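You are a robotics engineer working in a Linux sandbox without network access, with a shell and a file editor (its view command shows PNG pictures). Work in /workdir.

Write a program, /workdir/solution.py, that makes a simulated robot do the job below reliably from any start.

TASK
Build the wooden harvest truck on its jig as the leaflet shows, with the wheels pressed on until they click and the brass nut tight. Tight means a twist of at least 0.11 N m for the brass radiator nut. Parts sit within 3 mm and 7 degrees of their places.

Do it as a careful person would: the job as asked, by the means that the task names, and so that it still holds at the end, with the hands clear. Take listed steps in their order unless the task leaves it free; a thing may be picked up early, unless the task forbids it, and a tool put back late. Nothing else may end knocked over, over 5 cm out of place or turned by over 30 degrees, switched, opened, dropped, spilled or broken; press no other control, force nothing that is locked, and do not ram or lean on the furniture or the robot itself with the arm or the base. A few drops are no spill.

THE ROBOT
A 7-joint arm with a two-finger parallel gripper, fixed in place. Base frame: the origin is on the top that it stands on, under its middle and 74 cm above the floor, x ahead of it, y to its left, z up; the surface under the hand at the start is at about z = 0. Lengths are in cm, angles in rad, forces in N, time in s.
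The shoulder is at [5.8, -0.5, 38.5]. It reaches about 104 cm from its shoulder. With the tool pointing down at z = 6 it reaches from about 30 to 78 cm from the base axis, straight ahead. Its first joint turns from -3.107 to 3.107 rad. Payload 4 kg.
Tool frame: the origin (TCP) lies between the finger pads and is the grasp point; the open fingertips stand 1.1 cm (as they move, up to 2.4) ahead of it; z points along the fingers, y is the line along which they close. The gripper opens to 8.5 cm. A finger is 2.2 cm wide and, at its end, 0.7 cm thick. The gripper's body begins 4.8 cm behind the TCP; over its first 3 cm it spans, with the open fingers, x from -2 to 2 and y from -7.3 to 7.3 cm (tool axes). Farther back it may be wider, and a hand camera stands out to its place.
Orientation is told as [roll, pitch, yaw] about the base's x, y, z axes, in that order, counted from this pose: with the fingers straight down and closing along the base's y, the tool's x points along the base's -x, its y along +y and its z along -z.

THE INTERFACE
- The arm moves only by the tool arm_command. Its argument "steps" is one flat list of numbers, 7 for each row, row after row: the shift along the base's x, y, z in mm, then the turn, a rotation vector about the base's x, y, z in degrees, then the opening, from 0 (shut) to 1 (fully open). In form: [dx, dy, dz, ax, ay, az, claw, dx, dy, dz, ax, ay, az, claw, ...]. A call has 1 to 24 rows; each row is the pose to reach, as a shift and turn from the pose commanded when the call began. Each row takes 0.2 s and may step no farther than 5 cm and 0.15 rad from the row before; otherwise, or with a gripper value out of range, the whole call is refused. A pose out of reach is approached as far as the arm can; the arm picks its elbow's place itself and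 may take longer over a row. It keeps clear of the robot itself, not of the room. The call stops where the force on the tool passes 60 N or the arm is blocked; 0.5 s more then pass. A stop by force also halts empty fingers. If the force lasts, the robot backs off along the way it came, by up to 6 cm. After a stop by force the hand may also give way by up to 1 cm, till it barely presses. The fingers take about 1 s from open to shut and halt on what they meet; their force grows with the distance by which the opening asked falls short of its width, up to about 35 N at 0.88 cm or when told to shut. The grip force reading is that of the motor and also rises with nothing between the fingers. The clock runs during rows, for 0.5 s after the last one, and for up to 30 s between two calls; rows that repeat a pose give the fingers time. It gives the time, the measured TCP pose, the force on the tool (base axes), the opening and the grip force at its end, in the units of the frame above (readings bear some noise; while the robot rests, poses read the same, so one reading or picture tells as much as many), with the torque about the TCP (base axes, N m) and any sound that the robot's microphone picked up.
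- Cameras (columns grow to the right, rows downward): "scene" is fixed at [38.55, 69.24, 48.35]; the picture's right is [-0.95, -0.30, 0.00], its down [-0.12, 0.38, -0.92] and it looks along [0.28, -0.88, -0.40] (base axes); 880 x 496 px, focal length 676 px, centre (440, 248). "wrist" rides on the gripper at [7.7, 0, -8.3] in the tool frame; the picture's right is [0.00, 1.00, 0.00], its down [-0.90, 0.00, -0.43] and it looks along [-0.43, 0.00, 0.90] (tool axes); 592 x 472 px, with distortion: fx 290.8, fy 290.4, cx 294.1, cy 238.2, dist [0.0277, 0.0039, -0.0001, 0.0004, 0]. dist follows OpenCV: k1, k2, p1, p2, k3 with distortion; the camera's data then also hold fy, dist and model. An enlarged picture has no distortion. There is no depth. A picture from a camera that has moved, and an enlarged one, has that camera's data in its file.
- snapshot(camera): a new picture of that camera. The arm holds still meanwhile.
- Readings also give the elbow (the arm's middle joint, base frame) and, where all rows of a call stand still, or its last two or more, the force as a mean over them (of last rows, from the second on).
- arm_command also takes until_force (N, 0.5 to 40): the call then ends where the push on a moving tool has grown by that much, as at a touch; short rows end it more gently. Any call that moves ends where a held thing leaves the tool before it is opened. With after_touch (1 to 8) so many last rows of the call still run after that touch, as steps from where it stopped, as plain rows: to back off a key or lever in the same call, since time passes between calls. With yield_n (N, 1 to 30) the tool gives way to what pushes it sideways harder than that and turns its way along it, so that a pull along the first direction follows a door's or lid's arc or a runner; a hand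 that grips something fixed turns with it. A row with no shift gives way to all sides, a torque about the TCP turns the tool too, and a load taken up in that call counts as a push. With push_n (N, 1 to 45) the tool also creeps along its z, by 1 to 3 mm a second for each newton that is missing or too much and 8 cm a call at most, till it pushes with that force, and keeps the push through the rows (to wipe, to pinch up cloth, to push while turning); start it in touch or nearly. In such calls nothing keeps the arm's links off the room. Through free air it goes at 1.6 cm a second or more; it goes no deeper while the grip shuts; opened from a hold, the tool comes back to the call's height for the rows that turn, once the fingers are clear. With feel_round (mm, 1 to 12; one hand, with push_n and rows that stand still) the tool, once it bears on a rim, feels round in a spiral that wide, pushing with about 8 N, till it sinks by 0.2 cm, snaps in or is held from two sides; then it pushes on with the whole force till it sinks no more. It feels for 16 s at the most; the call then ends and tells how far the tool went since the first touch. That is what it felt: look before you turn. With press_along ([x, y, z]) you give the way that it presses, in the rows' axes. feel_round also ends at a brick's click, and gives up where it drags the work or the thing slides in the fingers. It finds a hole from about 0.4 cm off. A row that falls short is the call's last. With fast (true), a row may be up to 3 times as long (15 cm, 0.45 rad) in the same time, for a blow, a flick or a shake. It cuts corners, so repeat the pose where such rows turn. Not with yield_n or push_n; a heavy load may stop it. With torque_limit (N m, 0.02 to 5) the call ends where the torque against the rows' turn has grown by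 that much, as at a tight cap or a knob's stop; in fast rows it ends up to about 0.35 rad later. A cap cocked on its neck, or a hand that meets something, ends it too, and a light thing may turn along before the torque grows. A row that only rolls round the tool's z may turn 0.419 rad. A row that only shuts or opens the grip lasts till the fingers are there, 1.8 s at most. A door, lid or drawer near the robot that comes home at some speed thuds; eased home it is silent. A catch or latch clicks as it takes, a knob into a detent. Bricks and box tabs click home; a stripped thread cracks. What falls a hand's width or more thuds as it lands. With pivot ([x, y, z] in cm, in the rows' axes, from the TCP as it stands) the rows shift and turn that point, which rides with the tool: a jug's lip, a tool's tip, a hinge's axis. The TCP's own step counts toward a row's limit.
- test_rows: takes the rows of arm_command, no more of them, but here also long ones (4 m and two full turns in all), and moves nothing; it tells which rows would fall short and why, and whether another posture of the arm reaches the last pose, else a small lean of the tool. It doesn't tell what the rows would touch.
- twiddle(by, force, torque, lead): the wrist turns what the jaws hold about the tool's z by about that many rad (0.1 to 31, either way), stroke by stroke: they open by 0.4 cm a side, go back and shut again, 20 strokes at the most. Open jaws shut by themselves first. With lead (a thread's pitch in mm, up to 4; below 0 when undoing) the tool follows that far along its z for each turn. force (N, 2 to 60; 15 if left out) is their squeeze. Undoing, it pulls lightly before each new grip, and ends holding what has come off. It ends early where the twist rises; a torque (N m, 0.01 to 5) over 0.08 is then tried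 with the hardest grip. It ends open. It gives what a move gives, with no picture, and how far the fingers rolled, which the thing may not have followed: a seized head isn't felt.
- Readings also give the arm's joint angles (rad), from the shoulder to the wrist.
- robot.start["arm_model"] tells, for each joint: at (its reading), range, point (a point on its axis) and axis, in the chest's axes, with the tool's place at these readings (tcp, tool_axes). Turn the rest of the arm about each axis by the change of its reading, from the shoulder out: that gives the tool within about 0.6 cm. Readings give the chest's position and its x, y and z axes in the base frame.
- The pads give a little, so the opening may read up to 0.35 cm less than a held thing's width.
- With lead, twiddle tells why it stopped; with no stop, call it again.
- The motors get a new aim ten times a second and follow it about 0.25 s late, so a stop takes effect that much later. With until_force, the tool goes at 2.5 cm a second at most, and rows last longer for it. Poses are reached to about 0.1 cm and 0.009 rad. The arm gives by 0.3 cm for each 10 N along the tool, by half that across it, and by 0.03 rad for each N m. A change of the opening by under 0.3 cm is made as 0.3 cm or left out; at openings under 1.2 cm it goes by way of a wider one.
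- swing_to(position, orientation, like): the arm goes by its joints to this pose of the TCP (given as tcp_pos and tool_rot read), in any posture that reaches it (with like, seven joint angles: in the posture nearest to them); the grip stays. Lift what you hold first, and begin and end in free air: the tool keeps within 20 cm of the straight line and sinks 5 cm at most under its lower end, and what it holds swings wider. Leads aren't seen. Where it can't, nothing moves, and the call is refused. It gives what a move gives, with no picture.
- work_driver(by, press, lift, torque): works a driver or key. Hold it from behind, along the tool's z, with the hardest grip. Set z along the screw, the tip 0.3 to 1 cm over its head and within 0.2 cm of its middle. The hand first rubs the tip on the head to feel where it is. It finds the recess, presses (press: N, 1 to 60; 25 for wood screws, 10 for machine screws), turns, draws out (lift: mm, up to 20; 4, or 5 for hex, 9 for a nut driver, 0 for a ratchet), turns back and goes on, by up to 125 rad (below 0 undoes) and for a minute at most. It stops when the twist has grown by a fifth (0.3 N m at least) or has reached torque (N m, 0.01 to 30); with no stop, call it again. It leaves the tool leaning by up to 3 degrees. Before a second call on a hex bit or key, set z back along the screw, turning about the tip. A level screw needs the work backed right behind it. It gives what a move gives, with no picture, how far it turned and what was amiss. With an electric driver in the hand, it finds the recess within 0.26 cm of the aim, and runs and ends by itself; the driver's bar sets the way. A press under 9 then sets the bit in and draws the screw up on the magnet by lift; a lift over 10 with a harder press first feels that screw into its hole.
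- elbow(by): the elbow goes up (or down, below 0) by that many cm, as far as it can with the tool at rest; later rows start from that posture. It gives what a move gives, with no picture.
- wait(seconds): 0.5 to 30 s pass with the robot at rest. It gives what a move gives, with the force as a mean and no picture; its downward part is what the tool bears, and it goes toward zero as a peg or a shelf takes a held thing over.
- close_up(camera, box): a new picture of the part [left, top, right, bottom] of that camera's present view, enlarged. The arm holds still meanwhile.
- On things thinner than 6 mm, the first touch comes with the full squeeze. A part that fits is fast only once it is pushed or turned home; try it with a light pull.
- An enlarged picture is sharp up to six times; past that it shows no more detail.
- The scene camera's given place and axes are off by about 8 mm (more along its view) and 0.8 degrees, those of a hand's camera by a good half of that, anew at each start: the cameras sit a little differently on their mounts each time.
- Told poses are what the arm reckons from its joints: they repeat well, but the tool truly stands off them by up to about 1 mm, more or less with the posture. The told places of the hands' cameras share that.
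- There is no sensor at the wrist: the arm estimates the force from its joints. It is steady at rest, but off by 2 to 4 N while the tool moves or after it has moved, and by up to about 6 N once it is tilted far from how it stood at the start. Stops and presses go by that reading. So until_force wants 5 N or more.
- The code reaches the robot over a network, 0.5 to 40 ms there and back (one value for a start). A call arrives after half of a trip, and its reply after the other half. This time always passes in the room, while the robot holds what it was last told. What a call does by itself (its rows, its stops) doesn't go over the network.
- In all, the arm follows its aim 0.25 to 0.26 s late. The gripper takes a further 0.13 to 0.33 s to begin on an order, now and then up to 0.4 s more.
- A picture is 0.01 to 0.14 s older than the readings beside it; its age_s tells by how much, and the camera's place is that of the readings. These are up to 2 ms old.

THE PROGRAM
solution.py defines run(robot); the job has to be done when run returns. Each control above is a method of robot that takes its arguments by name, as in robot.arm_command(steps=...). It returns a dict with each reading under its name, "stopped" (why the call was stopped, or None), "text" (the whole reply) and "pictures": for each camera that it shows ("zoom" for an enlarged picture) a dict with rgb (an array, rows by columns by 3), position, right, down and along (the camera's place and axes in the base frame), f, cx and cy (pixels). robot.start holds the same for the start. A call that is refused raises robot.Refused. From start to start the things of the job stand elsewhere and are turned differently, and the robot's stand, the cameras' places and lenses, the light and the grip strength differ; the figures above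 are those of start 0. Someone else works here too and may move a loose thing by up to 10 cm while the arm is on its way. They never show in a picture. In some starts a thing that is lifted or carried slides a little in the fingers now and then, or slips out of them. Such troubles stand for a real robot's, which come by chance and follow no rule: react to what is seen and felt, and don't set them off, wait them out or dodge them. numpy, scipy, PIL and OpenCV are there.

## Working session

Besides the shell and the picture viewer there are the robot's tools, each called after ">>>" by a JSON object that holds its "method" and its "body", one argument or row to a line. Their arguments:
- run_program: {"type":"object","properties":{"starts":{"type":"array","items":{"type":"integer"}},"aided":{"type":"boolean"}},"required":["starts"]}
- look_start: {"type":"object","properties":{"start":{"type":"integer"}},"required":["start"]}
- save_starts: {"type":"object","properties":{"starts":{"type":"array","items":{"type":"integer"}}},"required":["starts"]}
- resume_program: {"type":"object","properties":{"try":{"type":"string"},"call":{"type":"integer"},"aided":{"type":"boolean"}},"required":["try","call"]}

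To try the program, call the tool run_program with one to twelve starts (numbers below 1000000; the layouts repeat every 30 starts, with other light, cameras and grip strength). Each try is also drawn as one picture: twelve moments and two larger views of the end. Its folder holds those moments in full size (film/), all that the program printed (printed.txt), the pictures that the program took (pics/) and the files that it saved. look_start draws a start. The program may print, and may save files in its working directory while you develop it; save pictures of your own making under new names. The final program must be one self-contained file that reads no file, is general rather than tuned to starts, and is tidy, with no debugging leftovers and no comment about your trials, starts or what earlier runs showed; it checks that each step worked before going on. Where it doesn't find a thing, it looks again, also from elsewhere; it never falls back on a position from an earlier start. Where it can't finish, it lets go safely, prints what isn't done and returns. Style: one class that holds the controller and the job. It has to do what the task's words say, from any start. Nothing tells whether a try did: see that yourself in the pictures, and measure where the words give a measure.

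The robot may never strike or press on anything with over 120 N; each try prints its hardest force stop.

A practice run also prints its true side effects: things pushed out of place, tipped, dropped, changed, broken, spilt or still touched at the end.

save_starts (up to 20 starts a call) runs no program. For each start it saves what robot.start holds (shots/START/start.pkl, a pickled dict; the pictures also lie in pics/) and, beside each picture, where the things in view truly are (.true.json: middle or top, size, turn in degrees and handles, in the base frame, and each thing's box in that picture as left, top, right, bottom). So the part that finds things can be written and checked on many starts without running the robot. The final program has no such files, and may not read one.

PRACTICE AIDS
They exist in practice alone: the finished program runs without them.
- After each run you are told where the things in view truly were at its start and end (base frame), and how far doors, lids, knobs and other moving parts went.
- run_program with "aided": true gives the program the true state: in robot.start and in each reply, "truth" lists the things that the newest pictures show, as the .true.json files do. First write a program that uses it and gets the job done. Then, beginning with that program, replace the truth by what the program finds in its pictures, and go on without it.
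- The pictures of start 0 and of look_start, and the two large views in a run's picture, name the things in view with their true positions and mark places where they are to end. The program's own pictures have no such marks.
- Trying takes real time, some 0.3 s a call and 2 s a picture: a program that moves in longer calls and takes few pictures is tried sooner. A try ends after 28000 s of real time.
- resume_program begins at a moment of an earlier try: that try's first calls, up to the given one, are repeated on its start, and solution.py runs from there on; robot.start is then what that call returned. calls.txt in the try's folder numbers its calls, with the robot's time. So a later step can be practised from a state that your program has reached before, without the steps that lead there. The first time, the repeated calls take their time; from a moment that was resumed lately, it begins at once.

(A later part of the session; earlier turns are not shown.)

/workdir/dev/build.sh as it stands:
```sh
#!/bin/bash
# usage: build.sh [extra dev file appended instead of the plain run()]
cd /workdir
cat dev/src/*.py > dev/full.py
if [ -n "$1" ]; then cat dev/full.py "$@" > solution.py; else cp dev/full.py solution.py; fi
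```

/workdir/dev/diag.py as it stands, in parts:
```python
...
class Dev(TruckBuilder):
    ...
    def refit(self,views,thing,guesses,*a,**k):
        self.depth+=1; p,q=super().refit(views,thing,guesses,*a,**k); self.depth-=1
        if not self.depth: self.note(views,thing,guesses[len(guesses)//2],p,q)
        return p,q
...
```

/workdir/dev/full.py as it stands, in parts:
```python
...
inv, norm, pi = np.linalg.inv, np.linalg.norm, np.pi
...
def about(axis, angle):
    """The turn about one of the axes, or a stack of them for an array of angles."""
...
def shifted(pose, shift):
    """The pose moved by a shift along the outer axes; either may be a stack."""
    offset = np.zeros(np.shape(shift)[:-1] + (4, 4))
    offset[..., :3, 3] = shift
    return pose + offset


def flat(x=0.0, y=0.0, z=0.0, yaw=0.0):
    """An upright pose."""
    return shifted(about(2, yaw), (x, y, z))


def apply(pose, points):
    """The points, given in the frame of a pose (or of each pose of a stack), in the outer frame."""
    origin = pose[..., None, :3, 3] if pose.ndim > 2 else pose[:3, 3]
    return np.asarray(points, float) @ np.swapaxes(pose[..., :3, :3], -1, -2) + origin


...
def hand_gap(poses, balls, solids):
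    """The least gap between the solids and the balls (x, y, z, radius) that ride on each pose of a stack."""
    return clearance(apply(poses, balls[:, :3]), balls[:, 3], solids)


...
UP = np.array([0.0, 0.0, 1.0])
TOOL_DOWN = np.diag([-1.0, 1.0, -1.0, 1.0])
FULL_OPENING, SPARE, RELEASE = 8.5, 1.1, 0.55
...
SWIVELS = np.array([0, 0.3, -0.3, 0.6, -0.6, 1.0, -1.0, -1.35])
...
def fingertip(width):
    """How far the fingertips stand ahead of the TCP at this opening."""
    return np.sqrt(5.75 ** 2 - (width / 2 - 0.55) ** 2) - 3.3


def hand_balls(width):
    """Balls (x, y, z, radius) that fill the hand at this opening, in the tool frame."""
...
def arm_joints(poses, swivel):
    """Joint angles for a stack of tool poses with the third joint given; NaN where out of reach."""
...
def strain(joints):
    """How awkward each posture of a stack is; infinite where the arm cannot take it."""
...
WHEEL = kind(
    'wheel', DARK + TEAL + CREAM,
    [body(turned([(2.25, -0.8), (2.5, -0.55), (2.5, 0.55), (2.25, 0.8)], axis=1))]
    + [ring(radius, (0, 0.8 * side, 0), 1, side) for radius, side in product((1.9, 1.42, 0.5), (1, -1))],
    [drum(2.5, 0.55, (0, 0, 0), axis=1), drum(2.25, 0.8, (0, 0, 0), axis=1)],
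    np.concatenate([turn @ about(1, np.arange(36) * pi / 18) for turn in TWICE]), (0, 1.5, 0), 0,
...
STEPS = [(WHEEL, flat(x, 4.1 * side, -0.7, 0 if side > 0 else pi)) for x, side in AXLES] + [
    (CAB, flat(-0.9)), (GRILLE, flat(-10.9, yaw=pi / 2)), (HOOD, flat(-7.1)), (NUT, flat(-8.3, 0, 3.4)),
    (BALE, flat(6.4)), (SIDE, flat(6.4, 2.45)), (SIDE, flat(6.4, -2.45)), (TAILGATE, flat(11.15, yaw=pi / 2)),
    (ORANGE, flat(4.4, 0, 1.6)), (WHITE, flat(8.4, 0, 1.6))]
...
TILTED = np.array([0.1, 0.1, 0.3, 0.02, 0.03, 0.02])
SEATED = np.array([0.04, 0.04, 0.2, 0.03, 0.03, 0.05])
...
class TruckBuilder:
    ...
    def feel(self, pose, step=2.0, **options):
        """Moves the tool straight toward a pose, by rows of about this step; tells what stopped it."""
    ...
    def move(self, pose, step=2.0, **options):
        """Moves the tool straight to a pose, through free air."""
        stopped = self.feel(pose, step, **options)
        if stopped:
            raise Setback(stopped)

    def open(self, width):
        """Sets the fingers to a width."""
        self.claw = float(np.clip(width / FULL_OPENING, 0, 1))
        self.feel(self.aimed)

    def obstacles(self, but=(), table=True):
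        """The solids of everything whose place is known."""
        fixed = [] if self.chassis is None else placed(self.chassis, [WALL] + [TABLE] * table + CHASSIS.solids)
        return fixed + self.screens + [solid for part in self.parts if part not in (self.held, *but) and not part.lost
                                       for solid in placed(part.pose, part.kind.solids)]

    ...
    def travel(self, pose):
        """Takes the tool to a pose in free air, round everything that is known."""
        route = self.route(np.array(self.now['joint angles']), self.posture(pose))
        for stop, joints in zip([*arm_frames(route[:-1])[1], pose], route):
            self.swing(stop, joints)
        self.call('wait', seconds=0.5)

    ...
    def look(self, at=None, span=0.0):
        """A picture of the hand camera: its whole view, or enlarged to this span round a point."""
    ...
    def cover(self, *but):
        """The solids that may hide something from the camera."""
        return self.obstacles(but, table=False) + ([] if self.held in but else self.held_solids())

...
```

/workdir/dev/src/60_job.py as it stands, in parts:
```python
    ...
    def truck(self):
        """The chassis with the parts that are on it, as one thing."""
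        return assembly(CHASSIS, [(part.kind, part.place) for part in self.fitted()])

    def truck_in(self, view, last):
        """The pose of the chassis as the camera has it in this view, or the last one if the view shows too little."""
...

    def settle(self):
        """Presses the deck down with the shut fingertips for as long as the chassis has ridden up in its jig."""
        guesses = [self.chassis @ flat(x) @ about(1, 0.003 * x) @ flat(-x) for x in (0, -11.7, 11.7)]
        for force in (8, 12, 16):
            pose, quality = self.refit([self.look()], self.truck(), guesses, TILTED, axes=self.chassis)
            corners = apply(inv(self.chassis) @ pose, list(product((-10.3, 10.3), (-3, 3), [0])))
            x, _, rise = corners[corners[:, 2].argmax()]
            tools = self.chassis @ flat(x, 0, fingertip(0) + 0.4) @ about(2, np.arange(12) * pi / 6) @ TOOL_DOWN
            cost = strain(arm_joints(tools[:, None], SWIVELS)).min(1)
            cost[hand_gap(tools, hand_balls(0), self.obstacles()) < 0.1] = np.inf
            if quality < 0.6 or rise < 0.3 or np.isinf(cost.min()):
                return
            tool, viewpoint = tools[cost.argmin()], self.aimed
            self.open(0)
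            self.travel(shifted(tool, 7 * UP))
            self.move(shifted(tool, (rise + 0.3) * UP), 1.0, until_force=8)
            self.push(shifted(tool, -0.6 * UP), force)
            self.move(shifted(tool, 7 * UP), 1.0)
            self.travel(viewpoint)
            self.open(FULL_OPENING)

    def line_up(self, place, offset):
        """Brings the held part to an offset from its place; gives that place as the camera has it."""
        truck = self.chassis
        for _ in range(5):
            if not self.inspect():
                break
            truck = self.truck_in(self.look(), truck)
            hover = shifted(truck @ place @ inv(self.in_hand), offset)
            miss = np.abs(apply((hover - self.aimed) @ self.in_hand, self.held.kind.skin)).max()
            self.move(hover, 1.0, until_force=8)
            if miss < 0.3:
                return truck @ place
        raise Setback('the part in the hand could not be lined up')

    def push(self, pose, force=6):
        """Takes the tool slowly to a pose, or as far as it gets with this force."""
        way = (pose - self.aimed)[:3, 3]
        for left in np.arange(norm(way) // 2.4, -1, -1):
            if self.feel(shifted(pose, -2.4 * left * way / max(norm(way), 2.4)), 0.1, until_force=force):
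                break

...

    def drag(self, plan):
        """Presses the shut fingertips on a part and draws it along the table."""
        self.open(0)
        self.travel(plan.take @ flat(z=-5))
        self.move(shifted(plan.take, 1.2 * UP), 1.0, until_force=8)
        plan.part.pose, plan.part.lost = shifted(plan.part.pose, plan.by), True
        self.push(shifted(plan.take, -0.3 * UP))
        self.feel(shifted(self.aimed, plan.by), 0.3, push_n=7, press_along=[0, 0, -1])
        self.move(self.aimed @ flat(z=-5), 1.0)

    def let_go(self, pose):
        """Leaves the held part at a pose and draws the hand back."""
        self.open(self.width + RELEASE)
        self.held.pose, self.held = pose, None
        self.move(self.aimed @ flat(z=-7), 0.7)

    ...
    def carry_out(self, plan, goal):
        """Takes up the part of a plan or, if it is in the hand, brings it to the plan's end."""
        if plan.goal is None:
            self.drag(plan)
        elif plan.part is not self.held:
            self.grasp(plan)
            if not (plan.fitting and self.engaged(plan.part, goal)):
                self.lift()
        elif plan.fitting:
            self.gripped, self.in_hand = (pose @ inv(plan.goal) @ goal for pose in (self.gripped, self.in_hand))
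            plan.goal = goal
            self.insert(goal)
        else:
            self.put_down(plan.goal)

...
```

View /tmp/m.png

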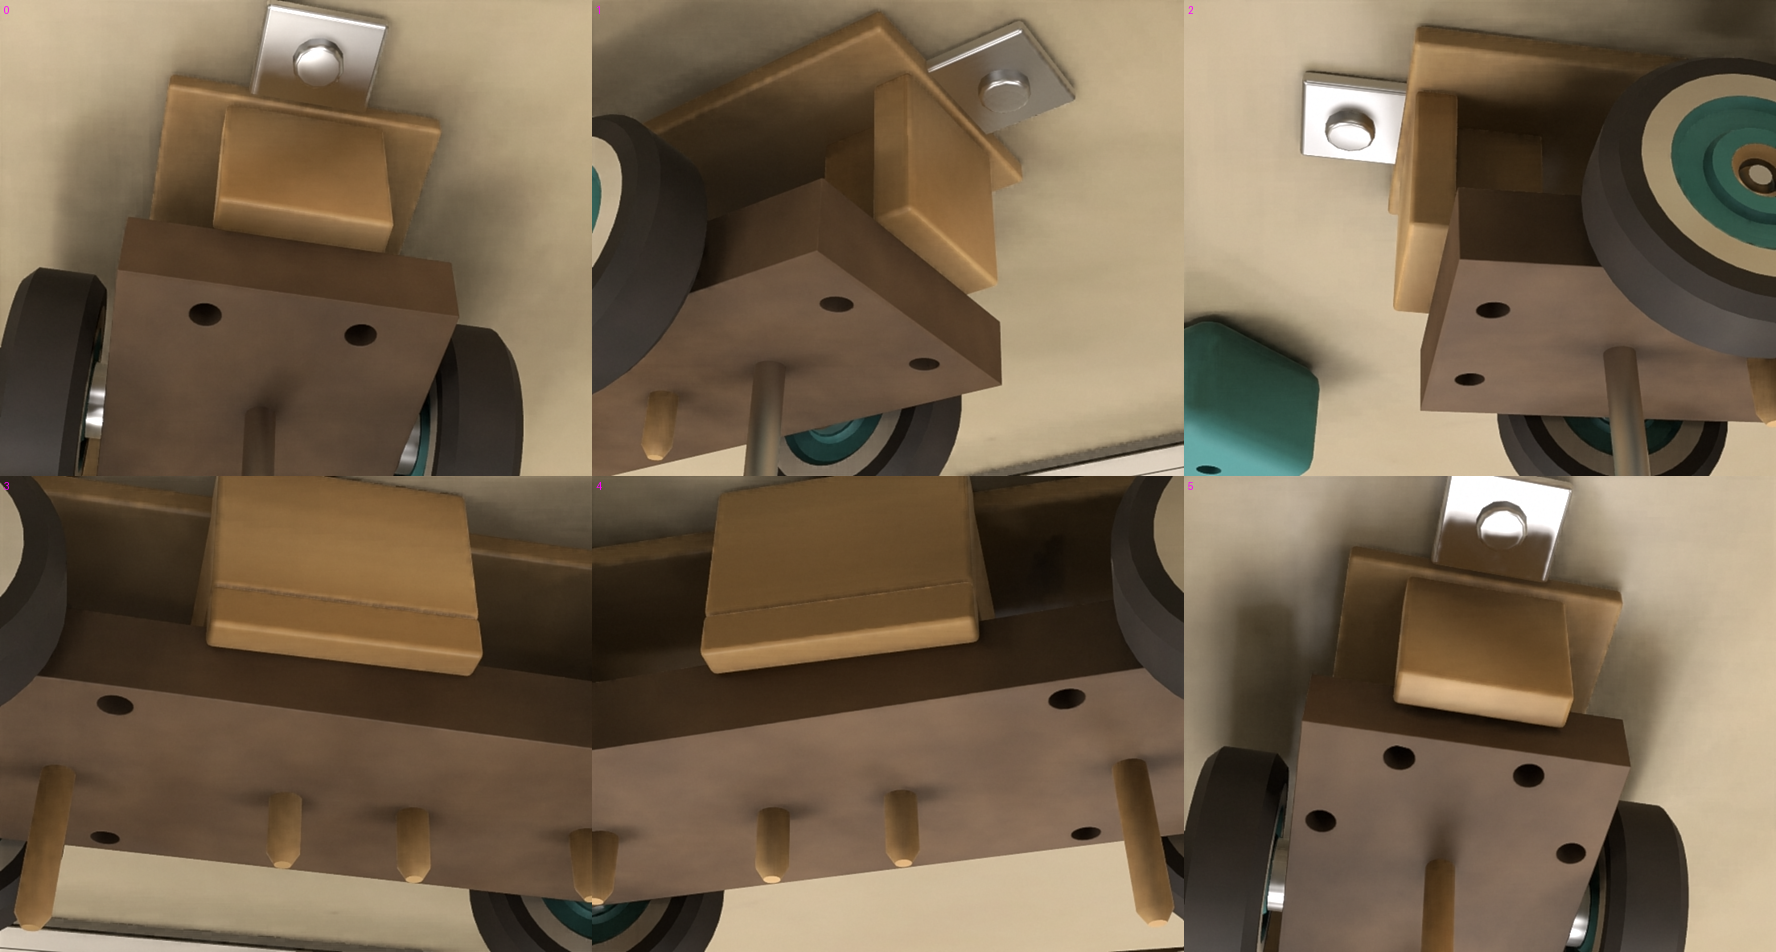

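```bash
cd /workdir && python - <<'E'
exec(open('/workdir/dev/ed.py').read())
s=open('dev/src/60_job.py').read()
a=s.index('    def settle(self):'); b=s.index('    def line_up(')
s=s[:a]+s[b:]
a=s.index('    def drag(self, plan):'); b=s.index('    def let_go(')
s=s[:a]+'''    def drag(self, tool, by):
        """Presses the shut fingertips on what they meet at a pose of the tool, and draws it along."""
        self.open(0)
        self.travel(tool @ flat(z=-5))
        self.move(shifted(tool, 1.2 * UP), 1.0, until_force=8)
        self.push(shifted(tool, -0.3 * UP))
        self.feel(shifted(self.aimed, by), min(norm(by) / 5, 0.3), push_n=7, press_along=[0, 0, -1])
        self.move(self.aimed @ flat(z=-5), 1.0)

    def settle(self):
        """Slides the chassis back down into its jig if it is seen to have ridden up on one of the stops."""
        guesses = [self.chassis @ flat(x) @ about(1, 0.003 * x) @ flat(-x) for x in (0, -11.7, 11.7)]
        viewpoint = self.aimed
        for far in (0.5, 0.8, 1.2):
            pose, quality = self.refit([self.look()], self.truck(), guesses, TILTED, axes=self.chassis)
            corners = apply(inv(self.chassis) @ pose, list(product((-10.3, 10.3), (-3, 3), [0])))
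            x, _, rise = corners[corners[:, 2].argmax()]
            tools = self.chassis @ flat(x, 0, rise + fingertip(0)) @ about(2, np.arange(12) * pi / 6) @ TOOL_DOWN
            cost = strain(arm_joints(tools[:, None], SWIVELS)).min(1)
            cost[hand_gap(tools, hand_balls(0), self.obstacles()) < 0.2] = np.inf
            if quality < 0.6 or rise < 0.3 or np.isinf(cost.min()):
                return
            downhill = pose[:3, 2] * [1, 1, 0]
            self.drag(tools[cost.argmin()], far * downhill / norm(downhill))
            self.travel(viewpoint)
            self.open(FULL_OPENING)

'''+s[b:]
s=s.replace('''            self.drag(plan)
''','''            self.drag(plan.take, plan.by)
            plan.part.pose, plan.part.lost = shifted(plan.part.pose, plan.by), True
''')
open('dev/src/60_job.py','w').write(s)
E
cat > dev/resume.txt <<'E'
048_start105 160
d.loud=True
place=STEPS[0][1]; part=d.held; part.fast=True; part.lost=True
d.let_go(d.chassis@place)
d.settle()
print([(t['centre'],t['yaw'],t['tilt']) for t in d.robot.snapshot(camera='scene').get('truth',[]) if 'chassis' in t['name']])
view=d.look(); seen=d.truck_in(view,d.chassis)@place
print(d.refit([view],WHEEL,[seen],SEATED,reach=0.25,solids=d.cover(part))[1])
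E
bash dev/build.sh dev/diag.py dev/resume.py; awk 'length>120 {print FILENAME":"FNR}' dev/src/*.py
```

```text
(no output)
```

>>> {"method": "resume_program", "body": {
  "try": "048_start105",
  "call": 160,
  "aided": true
}}

```text
start 105: the program ran to its end; ended at 301 s after 18 calls; force stops 0; side effects: none; picture: runs/054_start105/film.png
truly, at the start (base frame, cm): teal truck hood middle [46.0, -4.4, 1.7], turned -90.0 degrees; teal truck cab middle [31.7, -15.8, 3.3], turned 58.0 degrees; slatted truck side middle [61.2, 36.5, 2.7], turned 48.0 degrees; slatted truck side middle [58.4, 39.1, 2.7], turned 48.0 degrees; cream truck tailgate middle [64.0, 34.0, 2.6], turned 138.0 degrees; silver truck grille middle [66.8, 31.4, 2.9], turned 138.0 degrees; little hay bale middle [74.1, 25.5, 0.8], turned 164.0 degrees; orange wooden pumpkin middle [85.7, 32.4, 2.0], turned -91.0 degrees; white wooden pumpkin middle [75.3, 47.8, 2.0], turned 121.0 degrees; wooden truck wheel middle [37.1, -1.5, 3.3], turned 46.0 degrees; wooden truck wheel middle [34.2, 1.3, 3.3], turned 46.0 degrees; wooden truck wheel middle [31.4, 4.0, 3.3], turned 46.0 degrees; wooden truck wheel middle [28.5, 6.8, 3.3], turned 46.0 degrees; brass radiator nut middle [14.6, 17.9, 0.9], turned 131.0 degrees; truck leaflet middle [32.2, 39.5, 13.3], turned 42.0 degrees; wooden truck chassis middle [49.4, 16.9, 5.6], turned 45.0 degrees
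truly, at the end (base frame, cm): teal truck hood middle [46.0, -4.4, 1.7], turned -90.0 degrees; teal truck cab middle [31.7, -15.8, 3.3], turned 58.0 degrees; slatted truck side middle [61.2, 36.5, 2.7], turned 48.0 degrees; slatted truck side middle [58.4, 39.1, 2.7], turned 48.0 degrees; cream truck tailgate middle [64.0, 34.0, 2.6], turned 138.0 degrees; silver truck grille middle [66.8, 31.4, 2.9], turned 138.0 degrees; little hay bale middle [74.1, 25.5, 0.8], turned 164.0 degrees; orange wooden pumpkin middle [85.7, 32.4, 2.0], turned -91.0 degrees; wooden truck wheel middle [41.4, 14.6, 3.5], turned -135.0 degrees; wooden truck wheel middle [51.3, 24.7, 3.5], turned -135.0 degrees; wooden truck wheel middle [47.2, 8.8, 3.5], turned 45.0 degrees; wooden truck wheel middle [57.2, 18.9, 3.5], turned 45.0 degrees; brass radiator nut middle [14.6, 17.9, 0.9], turned 131.0 degrees; wooden truck chassis middle [49.4, 16.9, 5.6], turned 45.0 degrees; rail holder middle [62.6, 35.3, 0.9], turned 48.0 degrees; wheel holder middle [32.8, 2.6, 0.7], turned 46.0 degrees
[([49.4, 16.9, 5.6], 45.0, 0)]
0.99366137721096
```

```bash
cd /workdir && head -40 runs/054_start105/diag.txt | cut -c1-190
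```

```text
[153 270]     arm_command [57.47 18.57  3.91] F [ 1.3 -0.4 -0.6] op 5.56  | 
[154 273]     arm_command [58.24 17.84 10.92] F [ 3.1  0.2 -2.1] op 5.56  | 
[155 273]   fit 0 chassis [-0.06  0.01  0.  ] [-0.   3.8  1.1] q 0.90
[155 273] drag  home [42.1   9.59  7.36]
[156 275]     arm_command [58.23 17.86 10.88] F [ 3.1  0.1 -2.2] op 0.0  | 
[157 278]     swing_to [51.02 13.36 18.  ] F [ 2.4  1.5 -2.4] op 0.0  | 
[158 281]     swing_to [42.06  9.61 12.38] F [ 1.3  1.2 -1.3] op 0.0  | 
[159 282]     wait [42.07  9.61 12.4 ] F [ 1.2  1.2 -1.4] op 0.0  | 
[160 284]     arm_command [42.07  9.61  8.53] F [ 2.3 -1.9  0.6] op 0.0  | 
[161 288]     arm_command [42.09  9.6   7.42] F [ 1.  -1.   1.5] op 0.0 stopped in row 15: the force on the tool changed by as much as was ask | 
[162 289]     arm_command [42.41  9.97  7.17] F [-0.3 -1.   0. ] op 0.0  | 
[163 291]     arm_command [42.45  9.95 12.2 ] F [ 1.2 -0.4 -0.7] op 0.0  | 
[164 294]     swing_to [51.09 13.82 17.99] F [ 1.  -0.3 -2.4] op 0.0  | 
[165 297]     swing_to [58.28 17.84 10.94] F [-1.8 -0.6 -1.2] op 0.0  | 
[166 298]     wait [58.26 17.85 10.93] F [-1.8 -0.6 -1.2] op 0.0  | 
[167 300]     arm_command [58.28 17.84 10.93] F [-0.4 -1.4 -1.1] op 8.53  | 
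[168 300]   fit 1 chassis [ 0.01 -0.01 -0.41] [-0.1  1.9  0.8] q 0.92
[169 300]   fit 2 chassis [ 0.01 -0.01 -0.  ] [-0.  -0.1  0.8] q 0.92
[169 300]   fit 2 wheel [-0.    0.    0.02] [-0.   0.3 -0. ] q 0.99
[169 300] END real 22 s
```

```bash
cd /workdir && bash dev/build.sh dev/diag.py && cp -r dev/src dev/src_v11
```

```text
(no output)
```

>>> {"method": "run_program", "body": {
  "starts": [121,122,123,125,126,128,129,132,135,137,138,130],
  "aided": true
}}

```text
start 121: the program ran to its end; ended at 937 s after 449 calls; force stops 0; side effects: none; picture: runs/055_start121/film.png
truly, at the start (base frame, cm): teal truck hood middle [76.8, -34.9, 1.7], turned -42.0 degrees; teal truck cab middle [72.8, -23.2, 3.3], turned 113.0 degrees; slatted truck side middle [38.0, 15.8, 2.7], turned 137.0 degrees; slatted truck side middle [35.4, 13.1, 2.7], turned 137.0 degrees; cream truck tailgate middle [40.6, 18.6, 2.6], turned -133.0 degrees; silver truck grille middle [43.2, 21.3, 2.9], turned -133.0 degrees; little hay bale middle [64.6, -0.1, 0.8], turned 24.0 degrees; orange wooden pumpkin middle [33.5, 28.4, 2.0], turned 70.0 degrees; white wooden pumpkin middle [54.2, 9.6, 2.0], turned 127.0 degrees; wooden truck wheel middle [71.7, -9.2, 3.3], turned 141.0 degrees; wooden truck wheel middle [69.2, -12.3, 3.3], turned 141.0 degrees; wooden truck wheel middle [66.7, -15.4, 3.3], turned 141.0 degrees; wooden truck wheel middle [64.2, -18.5, 3.3], turned 141.0 degrees; brass radiator nut middle [45.4, -9.9, 0.9], turned -65.0 degrees; truck leaflet middle [31.8, -29.5, 13.3], turned 126.0 degrees
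truly, at the end (base frame, cm): teal truck hood middle [55.2, -8.7, 5.9], turned 136.0 degrees; teal truck cab middle [50.9, -4.2, 7.5], turned 134.0 degrees; slatted truck side middle [44.0, -0.7, 5.1], turned 134.0 degrees; slatted truck side middle [47.6, 2.7, 5.1], turned 134.0 degrees; cream truck tailgate middle [42.5, 4.4, 5.0], turned -46.0 degrees; silver truck grille middle [57.9, -11.4, 5.3], turned 135.0 degrees; little hay bale middle [45.8, 1.0, 5.0], turned -46.0 degrees; orange wooden pumpkin middle [47.2, -0.5, 7.8], turned -105.0 degrees; white wooden pumpkin middle [44.4, 2.5, 7.8], turned 85.0 degrees; wooden truck wheel middle [48.5, 4.2, 3.5], turned -46.0 degrees; wooden truck wheel middle [52.4, -11.7, 3.5], turned 134.0 degrees; wooden truck wheel middle [42.5, -1.5, 3.5], turned -46.0 degrees; wooden truck wheel middle [58.3, -6.0, 3.5], turned -46.0 degrees; brass radiator nut middle [56.0, -9.6, 8.5], turned 33.0 degrees; wooden truck chassis middle [50.3, -3.6, 5.6], turned 134.0 degrees; rail holder middle [39.3, 17.2, 0.9], turned 137.0 degrees
orange pumpkin: the orange pumpkin is not where it was
The truck is built.

start 122: the program ran to its end; ended at 940 s after 461 calls; force stops 0; side effects: none; picture: runs/055_start122/film.png
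truly, at the start (base frame, cm): teal truck hood middle [95.1, -18.7, 1.7], turned -28.0 degrees; teal truck cab middle [78.8, -4.6, 3.3], turned 154.0 degrees; slatted truck side middle [24.8, -19.4, 2.7], turned -153.0 degrees; slatted truck side middle [26.5, -22.8, 2.7], turned -153.0 degrees; cream truck tailgate middle [23.1, -16.0, 2.6], turned -63.0 degrees; silver truck grille middle [21.4, -12.6, 2.9], turned -63.0 degrees; little hay bale middle [51.4, -23.7, 0.8], turned -175.0 degrees; orange wooden pumpkin middle [55.6, -1.4, 2.0], turned -61.0 degrees; white wooden pumpkin middle [17.9, -3.2, 2.0], turned 72.0 degrees; wooden truck wheel middle [69.5, -15.6, 3.3], turned -153.0 degrees; wooden truck wheel middle [71.3, -19.2, 3.3], turned -153.0 degrees; wooden truck wheel middle [73.1, -22.7, 3.3], turned -153.0 degrees; wooden truck wheel middle [74.9, -26.3, 3.3], turned -153.0 degrees; brass radiator nut middle [85.4, 3.3, 0.9], turned 47.0 degrees; rail holder middle [24.0, -17.7, 0.9], turned -153.0 degrees
truly, at the end (base frame, cm): teal truck hood middle [60.3, -12.1, 5.9], turned 180.0 degrees; teal truck cab middle [54.1, -12.0, 7.5], turned -180.0 degrees; slatted truck side middle [46.7, -9.5, 5.1], turned 180.0 degrees; slatted truck side middle [46.8, -14.5, 5.1], turned 0.0 degrees; cream truck tailgate middle [42.0, -12.1, 5.0], turned 0.0 degrees; silver truck grille middle [64.0, -12.1, 5.3], turned 180.0 degrees; little hay bale middle [46.7, -12.0, 5.0], turned 180.0 degrees; orange wooden pumpkin middle [48.8, -12.1, 7.8], turned -76.0 degrees; white wooden pumpkin middle [44.7, -12.0, 7.8], turned -50.0 degrees; wooden truck wheel middle [60.4, -16.2, 3.5], turned 0.0 degrees; wooden truck wheel middle [60.4, -7.9, 3.5],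 turned 180.0 degrees; wooden truck wheel middle [46.2, -16.2, 3.5], turned 0.0 degrees; wooden truck wheel middle [46.2, -7.9, 3.5], turned 0.0 degrees; brass radiator nut middle [61.4, -12.1, 8.4], turned -135.0 degrees; wooden truck chassis middle [53.1, -12.0, 5.6], turned 180.0 degrees; rail holder middle [24.0, -17.8, 0.9], turned -154.0 degrees
The truck is built.

start 123: the program ran to its end; ended at 868 s after 430 calls; force stops 0; side effects: none; picture: runs/055_start123/film.png
truly, at the start (base frame, cm): teal truck hood middle [52.4, 58.8, 1.7], turned 30.0 degrees; teal truck cab middle [74.4, 47.1, 3.3], turned -123.0 degrees; slatted truck side middle [36.8, 4.1, 2.7], turned -107.0 degrees; slatted truck side middle [40.4, 3.0, 2.7], turned -107.0 degrees; cream truck tailgate middle [33.2, 5.2, 2.6], turned -17.0 degrees; silver truck grille middle [29.5, 6.4, 2.9], turned -17.0 degrees; little hay bale middle [38.5, 34.7, 0.8], turned 142.0 degrees; orange wooden pumpkin middle [22.4, 22.5, 2.0], turned 75.0 degrees; white wooden pumpkin middle [18.0, -2.5, 2.0], turned -5.0 degrees; wooden truck wheel middle [52.0, 45.5, 3.3], turned -108.0 degrees; wooden truck wheel middle [55.8, 44.2, 3.3], turned -108.0 degrees; wooden truck wheel middle [59.6, 43.0, 3.3], turned -108.0 degrees; wooden truck wheel middle [63.4, 41.8, 3.3], turned -108.0 degrees; brass radiator nut middle [31.1, 26.3, 0.9], turned 113.0 degrees; wooden truck chassis middle [46.0, 29.1, 5.6], turned -135.0 degrees; wheel holder middle [57.8, 43.7, 0.7], turned -108.0 degrees
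truly, at the end (base frame, cm): teal truck hood middle [51.1, 34.1, 5.9], turned -136.0 degrees; teal truck cab middle [46.6, 29.7, 7.5], turned -135.0 degrees; slatted truck side middle [39.7, 26.4, 5.1], turned 44.0 degrees; slatted truck side middle [43.2, 22.9, 5.1], turned 44.0 degrees; cream truck tailgate middle [38.0, 21.3, 5.0], turned 44.0 degrees; silver truck grille middle [53.8, 36.7, 5.3], turned -136.0 degrees; little hay bale middle [41.4, 24.6, 5.0], turned -136.0 degrees; orange wooden pumpkin middle [42.8, 26.1, 7.8], turned -108.0 degrees; white wooden pumpkin middle [40.0, 23.2, 7.8], turned -80.0 degrees; wooden truck wheel middle [54.1, 31.2, 3.5], turned 44.0 degrees; wooden truck wheel middle [48.3, 37.1, 3.5], turned -136.0 degrees; wooden truck wheel middle [44.0, 21.3, 3.5], turned 44.0 degrees; wooden truck wheel middle [38.2, 27.2, 3.5], turned -136.0 degrees; brass radiator nut middle [51.9, 34.9, 8.5], turned -29.0 degrees; wooden truck chassis middle [46.0, 29.1, 5.6], turned -136.0 degrees; rail holder middle [35.0, 4.7, 0.9], turned -107.0 degrees
The truck is built.

start 125: the program ran to its end; ended at 1017 s after 493 calls; force stops 0; side effects: none; picture: runs/055_start125/film.png
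truly, at the start (base frame, cm): teal truck hood middle [60.8, -29.2, 1.7], turned -7.0 degrees; teal truck cab middle [74.3, -31.2, 3.3], turned 140.0 degrees; slatted truck side middle [40.9, 10.9, 2.7], turned 142.0 degrees; slatted truck side middle [38.5, 7.9, 2.7], turned 142.0 degrees; cream truck tailgate middle [43.2, 13.9, 2.6], turned -128.0 degrees; silver truck grille middle [45.5, 16.9, 2.9], turned -128.0 degrees; little hay bale middle [58.8, 8.9, 0.8], turned -82.0 degrees; orange wooden pumpkin middle [35.5, -8.7, 2.0], turned 41.0 degrees; white wooden pumpkin middle [32.3, 4.4, 2.0], turned 167.0 degrees; wooden truck wheel middle [83.6, -12.6, 3.3], turned 138.0 degrees; wooden truck wheel middle [80.9, -15.5, 3.3], turned 138.0 degrees; wooden truck wheel middle [78.3, -18.5, 3.3], turned 138.0 degrees; wooden truck wheel middle [75.6, -21.5, 3.3], turned 138.0 degrees; brass radiator nut middle [48.5, -10.9, 0.9], turned 115.0 degrees; truck leaflet middle [34.5, -32.0, 13.3], turned 131.0 degrees; wooden truck chassis middle [57.3, -10.7, 5.6], turned 135.0 degrees
truly, at the end (base frame, cm): teal truck hood middle [62.3, -15.8, 5.9], turned 134.0 degrees; teal truck cab middle [58.0, -11.3, 7.5], turned 134.0 degrees; slatted truck side middle [51.1, -7.7, 5.1], turned 134.0 degrees; slatted truck side middle [54.6, -4.4, 5.1], turned 134.0 degrees; cream truck tailgate middle [49.6, -2.6, 5.0], turned 134.0 degrees; silver truck grille middle [64.9, -18.5, 5.3], turned 133.0 degrees; little hay bale middle [52.8, -6.0, 5.0], turned -46.0 degrees; orange wooden pumpkin middle [54.3, -7.5, 7.8], turned 150.0 degrees; white wooden pumpkin middle [51.5, -4.6, 7.8], turned -118.0 degrees; wooden truck wheel middle [55.5, -2.8, 3.5], turned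 -46.0 degrees; wooden truck wheel middle [65.4, -13.0, 3.5], turned -46.0 degrees; wooden truck wheel middle [49.6, -8.6, 3.5], turned -46.0 degrees; wooden truck wheel middle [59.4, -18.8, 3.5], turned -46.0 degrees; brass radiator nut middle [63.1, -16.6, 8.5], turned -102.0 degrees; wooden truck chassis middle [57.3, -10.7, 5.6], turned 134.0 degrees; rail holder middle [42.1, 12.5, 0.9], turned 142.0 degrees
wheel: the held thing left the tool; the commanded pose is now the measured one
orange pumpkin: the orange pumpkin is not where it was
The truck is built.

start 126: the program ran to its end; ended at 868 s after 452 calls; force stops 0; side effects: none; picture: runs/055_start126/film.png
truly, at the start (base frame, cm): teal truck hood middle [31.8, 13.6, 1.7], turned -156.0 degrees; teal truck cab middle [18.0, -5.7, 3.3], turned 49.0 degrees; slatted truck side middle [64.6, 23.7, 2.7], turned 67.0 degrees; slatted truck side middle [61.1, 25.2, 2.7], turned 67.0 degrees; cream truck tailgate middle [68.1, 22.2, 2.6], turned 157.0 degrees; silver truck grille middle [71.6, 20.7, 2.9], turned 157.0 degrees; little hay bale middle [38.4, 20.7, 0.8], turned -77.0 degrees; orange wooden pumpkin middle [43.7, 32.3, 2.0], turned 177.0 degrees; white wooden pumpkin middle [84.6, 35.3, 2.0], turned 176.0 degrees; wooden truck wheel middle [37.2, -7.1, 3.3], turned 37.0 degrees; wooden truck wheel middle [34.7, -4.0, 3.3], turned 37.0 degrees; wooden truck wheel middle [32.3, -0.8, 3.3], turned 37.0 degrees; wooden truck wheel middle [29.9, 2.4, 3.3], turned 37.0 degrees; brass radiator nut middle [53.4, 4.2, 0.9], turned -28.0 degrees; wooden truck chassis middle [45.9, 13.4, 5.6], turned 45.0 degrees; rail holder middle [66.4, 23.0, 0.9], turned 67.0 degrees
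truly, at the end (base frame, cm): teal truck hood middle [40.8, 8.5, 5.9], turned 44.0 degrees; teal truck cab middle [45.3, 12.7, 7.5], turned 44.0 degrees; slatted truck side middle [48.8, 19.6, 5.1], turned -136.0 degrees; slatted truck side middle [52.2, 16.1, 5.1], turned -136.0 degrees; cream truck tailgate middle [53.9, 21.1, 5.0], turned 44.0 degrees; silver truck grille middle [38.0, 5.8, 5.3], turned 44.0 degrees; little hay bale middle [50.5, 17.8, 5.0], turned -135.0 degrees; orange wooden pumpkin middle [49.1, 16.4, 7.8], turned 146.0 degrees; white wooden pumpkin middle [51.9, 19.2, 7.8], turned -139.0 degrees; wooden truck wheel middle [37.8, 11.3, 3.5], turned 44.0 degrees; wooden truck wheel middle [48.0, 21.1, 3.5], turned -136.0 degrees; wooden truck wheel middle [43.5, 5.3, 3.5], turned 44.0 degrees; wooden truck wheel middle [53.7, 15.2, 3.5], turned -136.0 degrees; brass radiator nut middle [39.9, 7.6, 8.5], turned -95.0 degrees; wooden truck chassis middle [45.9, 13.4, 5.6], turned 44.0 degrees; rail holder middle [66.4, 22.9, 0.9], turned 67.0 degrees
The truck is built.

start 128: the program ran to its end; ended at 1129 s after 512 calls; force stops 0; side effects: none; picture: runs/055_start128/film.png
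truly, at the start (base frame, cm): teal truck hood middle [48.8, 29.5, 1.7], turned -124.0 degrees; teal truck cab middle [35.8, 14.7, 3.3], turned 78.0 degrees; slatted truck side middle [40.5, 74.4, 2.7], turned 123.0 degrees; slatted truck side middle [37.3, 72.3, 2.7], turned 123.0 degrees; cream truck tailgate middle [43.7, 76.4, 2.6], turned -147.0 degrees; silver truck grille middle [46.9, 78.5, 2.9], turned -147.0 degrees; little hay bale middle [43.3, 57.1, 0.8], turned 76.0 degrees; orange wooden pumpkin middle [24.9, 42.7, 2.0], turned 35.0 degrees; white wooden pumpkin middle [20.9, 59.2, 2.0], turned -73.0 degrees; wooden truck wheel middle [39.7, 34.8, 3.3], turned 117.0 degrees; wooden truck wheel middle [36.2, 33.0, 3.3], turned 117.0 degrees; wooden truck wheel middle [32.6, 31.2, 3.3], turned 117.0 degrees; wooden truck wheel middle [29.1, 29.3, 3.3], turned 117.0 degrees; brass radiator nut middle [19.1, 53.1, 0.9], turned 13.0 degrees; wheel holder middle [34.5, 32.0, 0.7], turned 117.0 degrees; wooden truck chassis middle [33.0, 51.9, 5.6], turned 90.0 degrees
truly, at the end (base frame, cm): teal truck hood middle [32.9, 44.8, 5.9], turned 90.0 degrees; teal truck cab middle [33.0, 51.0, 7.5], turned 89.0 degrees; slatted truck side middle [35.6, 58.2, 5.1], turned 89.0 degrees; slatted truck side middle [30.7, 58.3, 5.1], turned 89.0 degrees; cream truck tailgate middle [33.2, 63.1, 5.0], turned -91.0 degrees; silver truck grille middle [32.8, 41.0, 5.3], turned 88.0 degrees; little hay bale middle [33.1, 58.3, 5.0], turned 89.0 degrees; orange wooden pumpkin middle [33.1, 56.3, 7.8], turned 40.0 degrees; white wooden pumpkin middle [33.1, 60.3, 7.8], turned 178.0 degrees; wooden truck wheel middle [28.8, 44.7, 3.5], turned 89.0 degrees; wooden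 truck wheel middle [29.0, 58.9, 3.5], turned 89.0 degrees; wooden truck wheel middle [37.0, 44.5, 3.5], turned 89.0 degrees; wooden truck wheel middle [37.3, 58.7, 3.5], turned 89.0 degrees; brass radiator nut middle [32.9, 43.6, 8.5], turned 35.0 degrees; wooden truck chassis middle [33.0, 51.9, 5.6], turned 89.0 degrees; rail holder middle [42.0, 75.4, 0.9], turned 123.0 degrees
wheel: the orange pumpkin is not where it was
The truck is built.

start 129: the program ran to its end; ended at 911 s after 463 calls; force stops 0; side effects: none; picture: runs/055_start129/film.png
truly, at the start (base frame, cm): teal truck hood middle [42.7, 17.0, 1.7], turned 87.0 degrees; teal truck cab middle [32.8, -13.0, 3.3], turned 56.0 degrees; slatted truck side middle [75.4, 29.8, 2.7], turned 25.0 degrees; slatted truck side middle [73.8, 33.3, 2.7], turned 25.0 degrees; cream truck tailgate middle [77.0, 26.3, 2.6], turned 115.0 degrees; silver truck grille middle [78.5, 22.9, 2.9], turned 115.0 degrees; little hay bale middle [56.3, -5.5, 0.8], turned 85.0 degrees; orange wooden pumpkin middle [50.1, 29.5, 2.0], turned -118.0 degrees; white wooden pumpkin middle [58.0, 28.4, 2.0], turned 20.0 degrees; wooden truck wheel middle [39.8, -1.1, 3.3], turned 37.0 degrees; wooden truck wheel middle [37.4, 2.1, 3.3], turned 37.0 degrees; wooden truck wheel middle [35.0, 5.4, 3.3], turned 37.0 degrees; wooden truck wheel middle [32.6, 8.6, 3.3], turned 37.0 degrees; brass radiator nut middle [50.9, 22.3, 0.9], turned -95.0 degrees; wooden truck chassis middle [53.0, 13.4, 5.6], turned 45.0 degrees; wheel holder middle [36.1, 3.7, 0.7], turned 37.0 degrees
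truly, at the end (base frame, cm): teal truck hood middle [47.8, 8.5, 5.9], turned 44.0 degrees; teal truck cab middle [52.3, 12.7, 7.5], turned 44.0 degrees; slatted truck side middle [59.3, 16.0, 5.1], turned 44.0 degrees; slatted truck side middle [55.9, 19.5, 5.1], turned 44.0 degrees; cream truck tailgate middle [60.9, 21.1, 5.0], turned 44.0 degrees; silver truck grille middle [45.1, 5.8, 5.3], turned 43.0 degrees; little hay bale middle [57.5, 17.8, 5.0], turned -136.0 degrees; orange wooden pumpkin middle [56.1, 16.4, 7.8], turned 17.0 degrees; white wooden pumpkin middle [59.0, 19.2, 7.8], turned -72.0 degrees; wooden truck wheel middle [44.8, 11.3, 3.5], turned -136.0 degrees; wooden truck wheel middle [55.0, 21.1, 3.5], turned -136.0 degrees; wooden truck wheel middle [50.6, 5.3, 3.5], turned 44.0 degrees; wooden truck wheel middle [60.8, 15.2, 3.5], turned 44.0 degrees; brass radiator nut middle [47.0, 7.6, 8.5], turned -132.0 degrees; wooden truck chassis middle [53.0, 13.4, 5.6], turned 44.0 degrees; rail holder middle [76.2, 28.1, 0.9], turned 24.0 degrees
The truck is built.

start 132: the program ran to its end; ended at 1007 s after 488 calls; force stops 0; side effects: none; picture: runs/055_start132/film.png
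truly, at the start (base frame, cm): teal truck hood middle [39.7, -6.6, 1.7], turned -51.0 degrees; teal truck cab middle [27.7, -3.8, 3.3], turned 12.0 degrees; slatted truck side middle [72.6, 38.7, 2.7], turned 43.0 degrees; slatted truck side middle [70.0, 41.5, 2.7], turned 43.0 degrees; cream truck tailgate middle [75.2, 35.9, 2.6], turned 133.0 degrees; silver truck grille middle [77.7, 33.1, 2.9], turned 133.0 degrees; little hay bale middle [49.7, 28.5, 0.8], turned -65.0 degrees; orange wooden pumpkin middle [81.7, 53.0, 2.0], turned 121.0 degrees; white wooden pumpkin middle [54.2, 44.6, 2.0], turned -163.0 degrees; wooden truck wheel middle [37.8, 4.0, 3.3], turned 47.0 degrees; wooden truck wheel middle [34.9, 6.7, 3.3], turned 47.0 degrees; wooden truck wheel middle [32.0, 9.5, 3.3], turned 47.0 degrees; wooden truck wheel middle [29.1, 12.2, 3.3], turned 47.0 degrees; brass radiator nut middle [42.0, 23.1, 0.9], turned -145.0 degrees; wooden truck chassis middle [53.0, 20.4, 5.6], turned 45.0 degrees; wheel holder middle [33.3, 8.0, 0.7], turned 47.0 degrees
truly, at the end (base frame, cm): teal truck hood middle [47.8, 15.5, 5.9], turned 44.0 degrees; teal truck cab middle [52.3, 19.7, 7.5], turned 44.0 degrees; slatted truck side middle [59.3, 23.1, 5.1], turned 44.0 degrees; slatted truck side middle [55.8, 26.6, 5.1], turned 45.0 degrees; cream truck tailgate middle [61.0, 28.2, 5.0], turned -136.0 degrees; silver truck grille middle [45.1, 12.8, 5.3], turned 44.0 degrees; little hay bale middle [57.6, 24.9, 5.0], turned -136.0 degrees; orange wooden pumpkin middle [56.2, 23.5, 7.8], turned 61.0 degrees; white wooden pumpkin middle [59.0, 26.3, 7.8], turned -88.0 degrees; wooden truck wheel middle [44.8, 18.3, 3.5], turned -136.0 degrees; wooden truck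 wheel middle [55.1, 28.2, 3.5], turned -136.0 degrees; wooden truck wheel middle [50.6, 12.4, 3.5], turned 44.0 degrees; wooden truck wheel middle [60.8, 22.2, 3.5], turned 44.0 degrees; brass radiator nut middle [47.0, 14.7, 8.5], turned -18.0 degrees; wooden truck chassis middle [53.0, 20.4, 5.6], turned 44.0 degrees; rail holder middle [73.8, 37.3, 0.9], turned 43.0 degrees
nut: the nut is not where it was
The truck is built.

start 135: the program ran to its end; ended at 972 s after 470 calls; force stops 0; side effects: none; picture: runs/055_start135/film.png
truly, at the start (base frame, cm): teal truck hood middle [46.0, -4.4, 1.7], turned -90.0 degrees; teal truck cab middle [31.7, -15.8, 3.3], turned 58.0 degrees; slatted truck side middle [61.2, 36.5, 2.7], turned 48.0 degrees; slatted truck side middle [58.4, 39.1, 2.7], turned 48.0 degrees; cream truck tailgate middle [64.0, 34.0, 2.6], turned 138.0 degrees; silver truck grille middle [66.8, 31.4, 2.9], turned 138.0 degrees; little hay bale middle [74.1, 25.5, 0.8], turned 164.0 degrees; orange wooden pumpkin middle [85.7, 32.4, 2.0], turned -91.0 degrees; white wooden pumpkin middle [75.3, 47.8, 2.0], turned 121.0 degrees; wooden truck wheel middle [37.1, -1.5, 3.3], turned 46.0 degrees; wooden truck wheel middle [34.2, 1.3, 3.3], turned 46.0 degrees; wooden truck wheel middle [31.4, 4.0, 3.3], turned 46.0 degrees; wooden truck wheel middle [28.5, 6.8, 3.3], turned 46.0 degrees; brass radiator nut middle [14.6, 17.9, 0.9], turned 131.0 degrees; wooden truck chassis middle [49.4, 16.9, 5.6], turned 45.0 degrees; wheel holder middle [32.7, 2.6, 0.7], turned 46.0 degrees
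truly, at the end (base frame, cm): teal truck hood middle [44.4, 11.9, 5.9], turned 45.0 degrees; teal truck cab middle [48.8, 16.3, 7.5], turned 45.0 degrees; slatted truck side middle [52.2, 23.2, 5.1], turned 45.0 degrees; slatted truck side middle [55.7, 19.8, 5.1], turned 45.0 degrees; cream truck tailgate middle [57.2, 24.8, 5.0], turned 45.0 degrees; silver truck grille middle [41.7, 9.2, 5.3], turned 44.0 degrees; little hay bale middle [53.9, 21.5, 5.0], turned -135.0 degrees; orange wooden pumpkin middle [52.5, 20.0, 7.8], turned -108.0 degrees; white wooden pumpkin middle [55.3, 22.8, 7.8], turned 166.0 degrees; wooden truck wheel middle [41.3, 14.7, 3.5], turned -135.0 degrees; wooden truck wheel middle [51.4, 24.7, 3.5], turned -135.0 degrees; wooden truck wheel middle [47.2, 8.9, 3.5], turned 45.0 degrees; wooden truck wheel middle [57.2, 18.9, 3.5], turned 45.0 degrees; brass radiator nut middle [43.5, 11.1, 8.4], turned -161.0 degrees; wooden truck chassis middle [49.4, 16.9, 5.6], turned 45.0 degrees; rail holder middle [62.6, 35.2, 0.9], turned 48.0 degrees
orange pumpkin: the held thing left the tool; the commanded pose is now the measured one
The truck is built.

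start 137: the program ran to its end; ended at 931 s after 462 calls; force stops 0; side effects: none; picture: runs/055_start137/film.png
truly, at the start (base frame, cm): teal truck hood middle [57.4, 68.8, 1.7], turned 29.0 degrees; teal truck cab middle [43.5, 77.4, 3.3], turned -135.0 degrees; slatted truck side middle [2.5, 34.6, 2.7], turned -161.0 degrees; slatted truck side middle [3.7, 31.0, 2.7], turned -161.0 degrees; cream truck tailgate middle [1.2, 38.2, 2.6], turned -71.0 degrees; silver truck grille middle [0.0, 41.8, 2.9], turned -71.0 degrees; little hay bale middle [15.0, 57.3, 0.8], turned -117.0 degrees; orange wooden pumpkin middle [-12.1, 30.1, 2.0], turned -147.0 degrees; white wooden pumpkin middle [12.1, 25.6, 2.0], turned 103.0 degrees; wooden truck wheel middle [40.2, 57.9, 3.3], turned -107.0 degrees; wooden truck wheel middle [44.0, 56.7, 3.3], turned -107.0 degrees; wooden truck wheel middle [47.8, 55.5, 3.3], turned -107.0 degrees; wooden truck wheel middle [51.7, 54.4, 3.3], turned -107.0 degrees; brass radiator nut middle [36.7, 67.6, 0.9], turned 117.0 degrees; rail holder middle [1.8, 36.4, 0.9], turned -161.0 degrees; wooden truck chassis middle [24.8, 50.3, 5.6], turned -135.0 degrees
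truly, at the end (base frame, cm): teal truck hood middle [29.9, 55.3, 5.9], turned -135.0 degrees; teal truck cab middle [25.5, 51.0, 7.5], turned -136.0 degrees; slatted truck side middle [22.0, 44.0, 5.1], turned 45.0 degrees; slatted truck side middle [18.6, 47.5, 5.1], turned -135.0 degrees; cream truck tailgate middle [16.9, 42.4, 5.0], turned -135.0 degrees; silver truck grille middle [32.6, 57.9, 5.3], turned -135.0 degrees; little hay bale middle [20.3, 45.8, 5.0], turned 45.0 degrees; orange wooden pumpkin middle [21.7, 47.2, 7.8], turned -26.0 degrees; white wooden pumpkin middle [18.9, 44.4, 7.8], turned -154.0 degrees; wooden truck wheel middle [27.1, 58.3, 3.5], turned 45.0 degrees; wooden truck wheel middle [32.9, 52.5, 3.5], turned -135.0 degrees; wooden truck wheel middle [22.8, 42.5, 3.5], turned -135.0 degrees; wooden truck wheel middle [17.0, 48.3, 3.5], turned -135.0 degrees; brass radiator nut middle [30.7, 56.1, 8.4], turned -27.0 degrees; wooden truck chassis middle [24.8, 50.3, 5.6], turned -135.0 degrees; rail holder middle [1.8, 36.4, 0.9], turned -161.0 degrees
The truck is built.

start 138: the program ran to its end; ended at 935 s after 460 calls; force stops 0; side effects: none; picture: runs/055_start138/film.png
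truly, at the start (base frame, cm): teal truck hood middle [91.6, 9.5, 1.7], turned 77.0 degrees; teal truck cab middle [85.8, 28.5, 3.3], turned 154.0 degrees; slatted truck side middle [28.2, 23.9, 2.7], turned 176.0 degrees; slatted truck side middle [27.9, 20.1, 2.7], turned 176.0 degrees; cream truck tailgate middle [28.4, 27.7, 2.6], turned -94.0 degrees; silver truck grille middle [28.6, 31.5, 2.9], turned -94.0 degrees; little hay bale middle [46.3, 6.9, 0.8], turned 42.0 degrees; orange wooden pumpkin middle [56.9, 4.3, 2.0], turned -175.0 degrees; wooden truck wheel middle [75.9, 13.8, 3.3], turned -156.0 degrees; wooden truck wheel middle [77.5, 10.2, 3.3], turned -156.0 degrees; wooden truck wheel middle [79.1, 6.5, 3.3], turned -156.0 degrees; wooden truck wheel middle [80.7, 2.8, 3.3], turned -156.0 degrees; brass radiator nut middle [48.2, 29.9, 0.9], turned -138.0 degrees; truck leaflet middle [48.4, -11.8, 13.3], turned -179.0 degrees
truly, at the end (base frame, cm): teal truck hood middle [60.2, 18.0, 5.9], turned 180.0 degrees; teal truck cab middle [53.9, 18.0, 7.5], turned 180.0 degrees; slatted truck side middle [46.7, 15.5, 5.1], turned 0.0 degrees; slatted truck side middle [46.7, 20.5, 5.1], turned -180.0 degrees; cream truck tailgate middle [41.9, 18.0, 5.0], turned 179.0 degrees; silver truck grille middle [64.0, 17.9, 5.3], turned 180.0 degrees; little hay bale middle [46.7, 18.0, 5.0], turned 0.0 degrees; orange wooden pumpkin middle [48.7, 18.0, 7.8], turned 94.0 degrees; white wooden pumpkin middle [44.7, 18.0, 7.8], turned 149.0 degrees; wooden truck wheel middle [46.2, 13.9, 3.5], turned 0.0 degrees; wooden truck wheel middle [60.4, 22.1, 3.5], turned 0.0 degrees; wooden truck wheel middle [46.2, 22.1, 3.5], turned 0.0 degrees; brass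 radiator nut middle [61.4, 17.9, 8.4], turned -131.0 degrees; wooden truck chassis middle [53.1, 18.0, 5.6], turned 180.0 degrees; rail holder middle [28.3, 25.8, 0.9], turned 176.0 degrees; truck leaflet middle [48.4, -11.8, 13.3], turned -179.0 degrees
The truck is built.

start 130: the program ran to its end; ended at 923 s after 464 calls; force stops 0; side effects: none; picture: runs/055_start130/film.png
truly, at the start (base frame, cm): teal truck hood middle [79.9, 13.2, 1.7], turned 85.0 degrees; teal truck cab middle [82.3, 45.6, 3.3], turned 165.0 degrees; slatted truck side middle [19.7, 39.5, 2.7], turned 171.0 degrees; slatted truck side middle [19.1, 35.8, 2.7], turned 171.0 degrees; cream truck tailgate middle [20.3, 43.3, 2.6], turned -99.0 degrees; silver truck grille middle [20.9, 47.0, 2.9], turned -99.0 degrees; little hay bale middle [54.8, 23.6, 0.8], turned 125.0 degrees; orange wooden pumpkin middle [47.9, 46.1, 2.0], turned 78.0 degrees; white wooden pumpkin middle [0.8, 30.6, 2.0], turned -23.0 degrees; wooden truck wheel middle [69.8, 42.2, 3.3], turned 167.0 degrees; wooden truck wheel middle [68.9, 38.3, 3.3], turned 167.0 degrees; wooden truck wheel middle [68.0, 34.4, 3.3], turned 167.0 degrees; wooden truck wheel middle [67.1, 30.5, 3.3], turned 167.0 degrees; brass radiator nut middle [44.8, 21.7, 0.9], turned -162.0 degrees; truck leaflet middle [47.8, 3.9, 13.3], turned -175.0 degrees; wooden truck chassis middle [48.1, 33.0, 5.6], turned 180.0 degrees
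truly, at the end (base frame, cm): teal truck hood middle [55.2, 32.9, 5.9], turned 179.0 degrees; teal truck cab middle [49.0, 32.9, 7.5], turned 179.0 degrees; slatted truck side middle [41.6, 30.7, 5.1], turned -1.0 degrees; slatted truck side middle [41.7, 35.6, 5.1], turned 179.0 degrees; cream truck tailgate middle [37.0, 33.2, 5.0], turned -1.0 degrees; silver truck grille middle [59.0, 32.8, 5.3], turned 178.0 degrees; little hay bale middle [41.7, 33.2, 5.0], turned -1.0 degrees; orange wooden pumpkin middle [43.7, 33.1, 7.8], turned 163.0 degrees; white wooden pumpkin middle [39.7, 33.1, 7.8], turned -40.0 degrees; wooden truck wheel middle [41.3, 37.2, 3.5], turned 179.0 degrees; wooden truck wheel middle [55.5, 37.0, 3.5], turned 179.0 degrees; wooden truck wheel middle [41.1, 29.0, 3.5], turned 179.0 degrees; wooden truck wheel middle [55.3, 28.7, 3.5], turned 179.0 degrees; brass radiator nut middle [56.4, 32.8, 8.4], turned 159.0 degrees; wooden truck chassis middle [48.1, 33.0, 5.6], turned 179.0 degrees; rail holder middle [20.0, 41.4, 0.9], turned 171.0 degrees
The truck is built.
```

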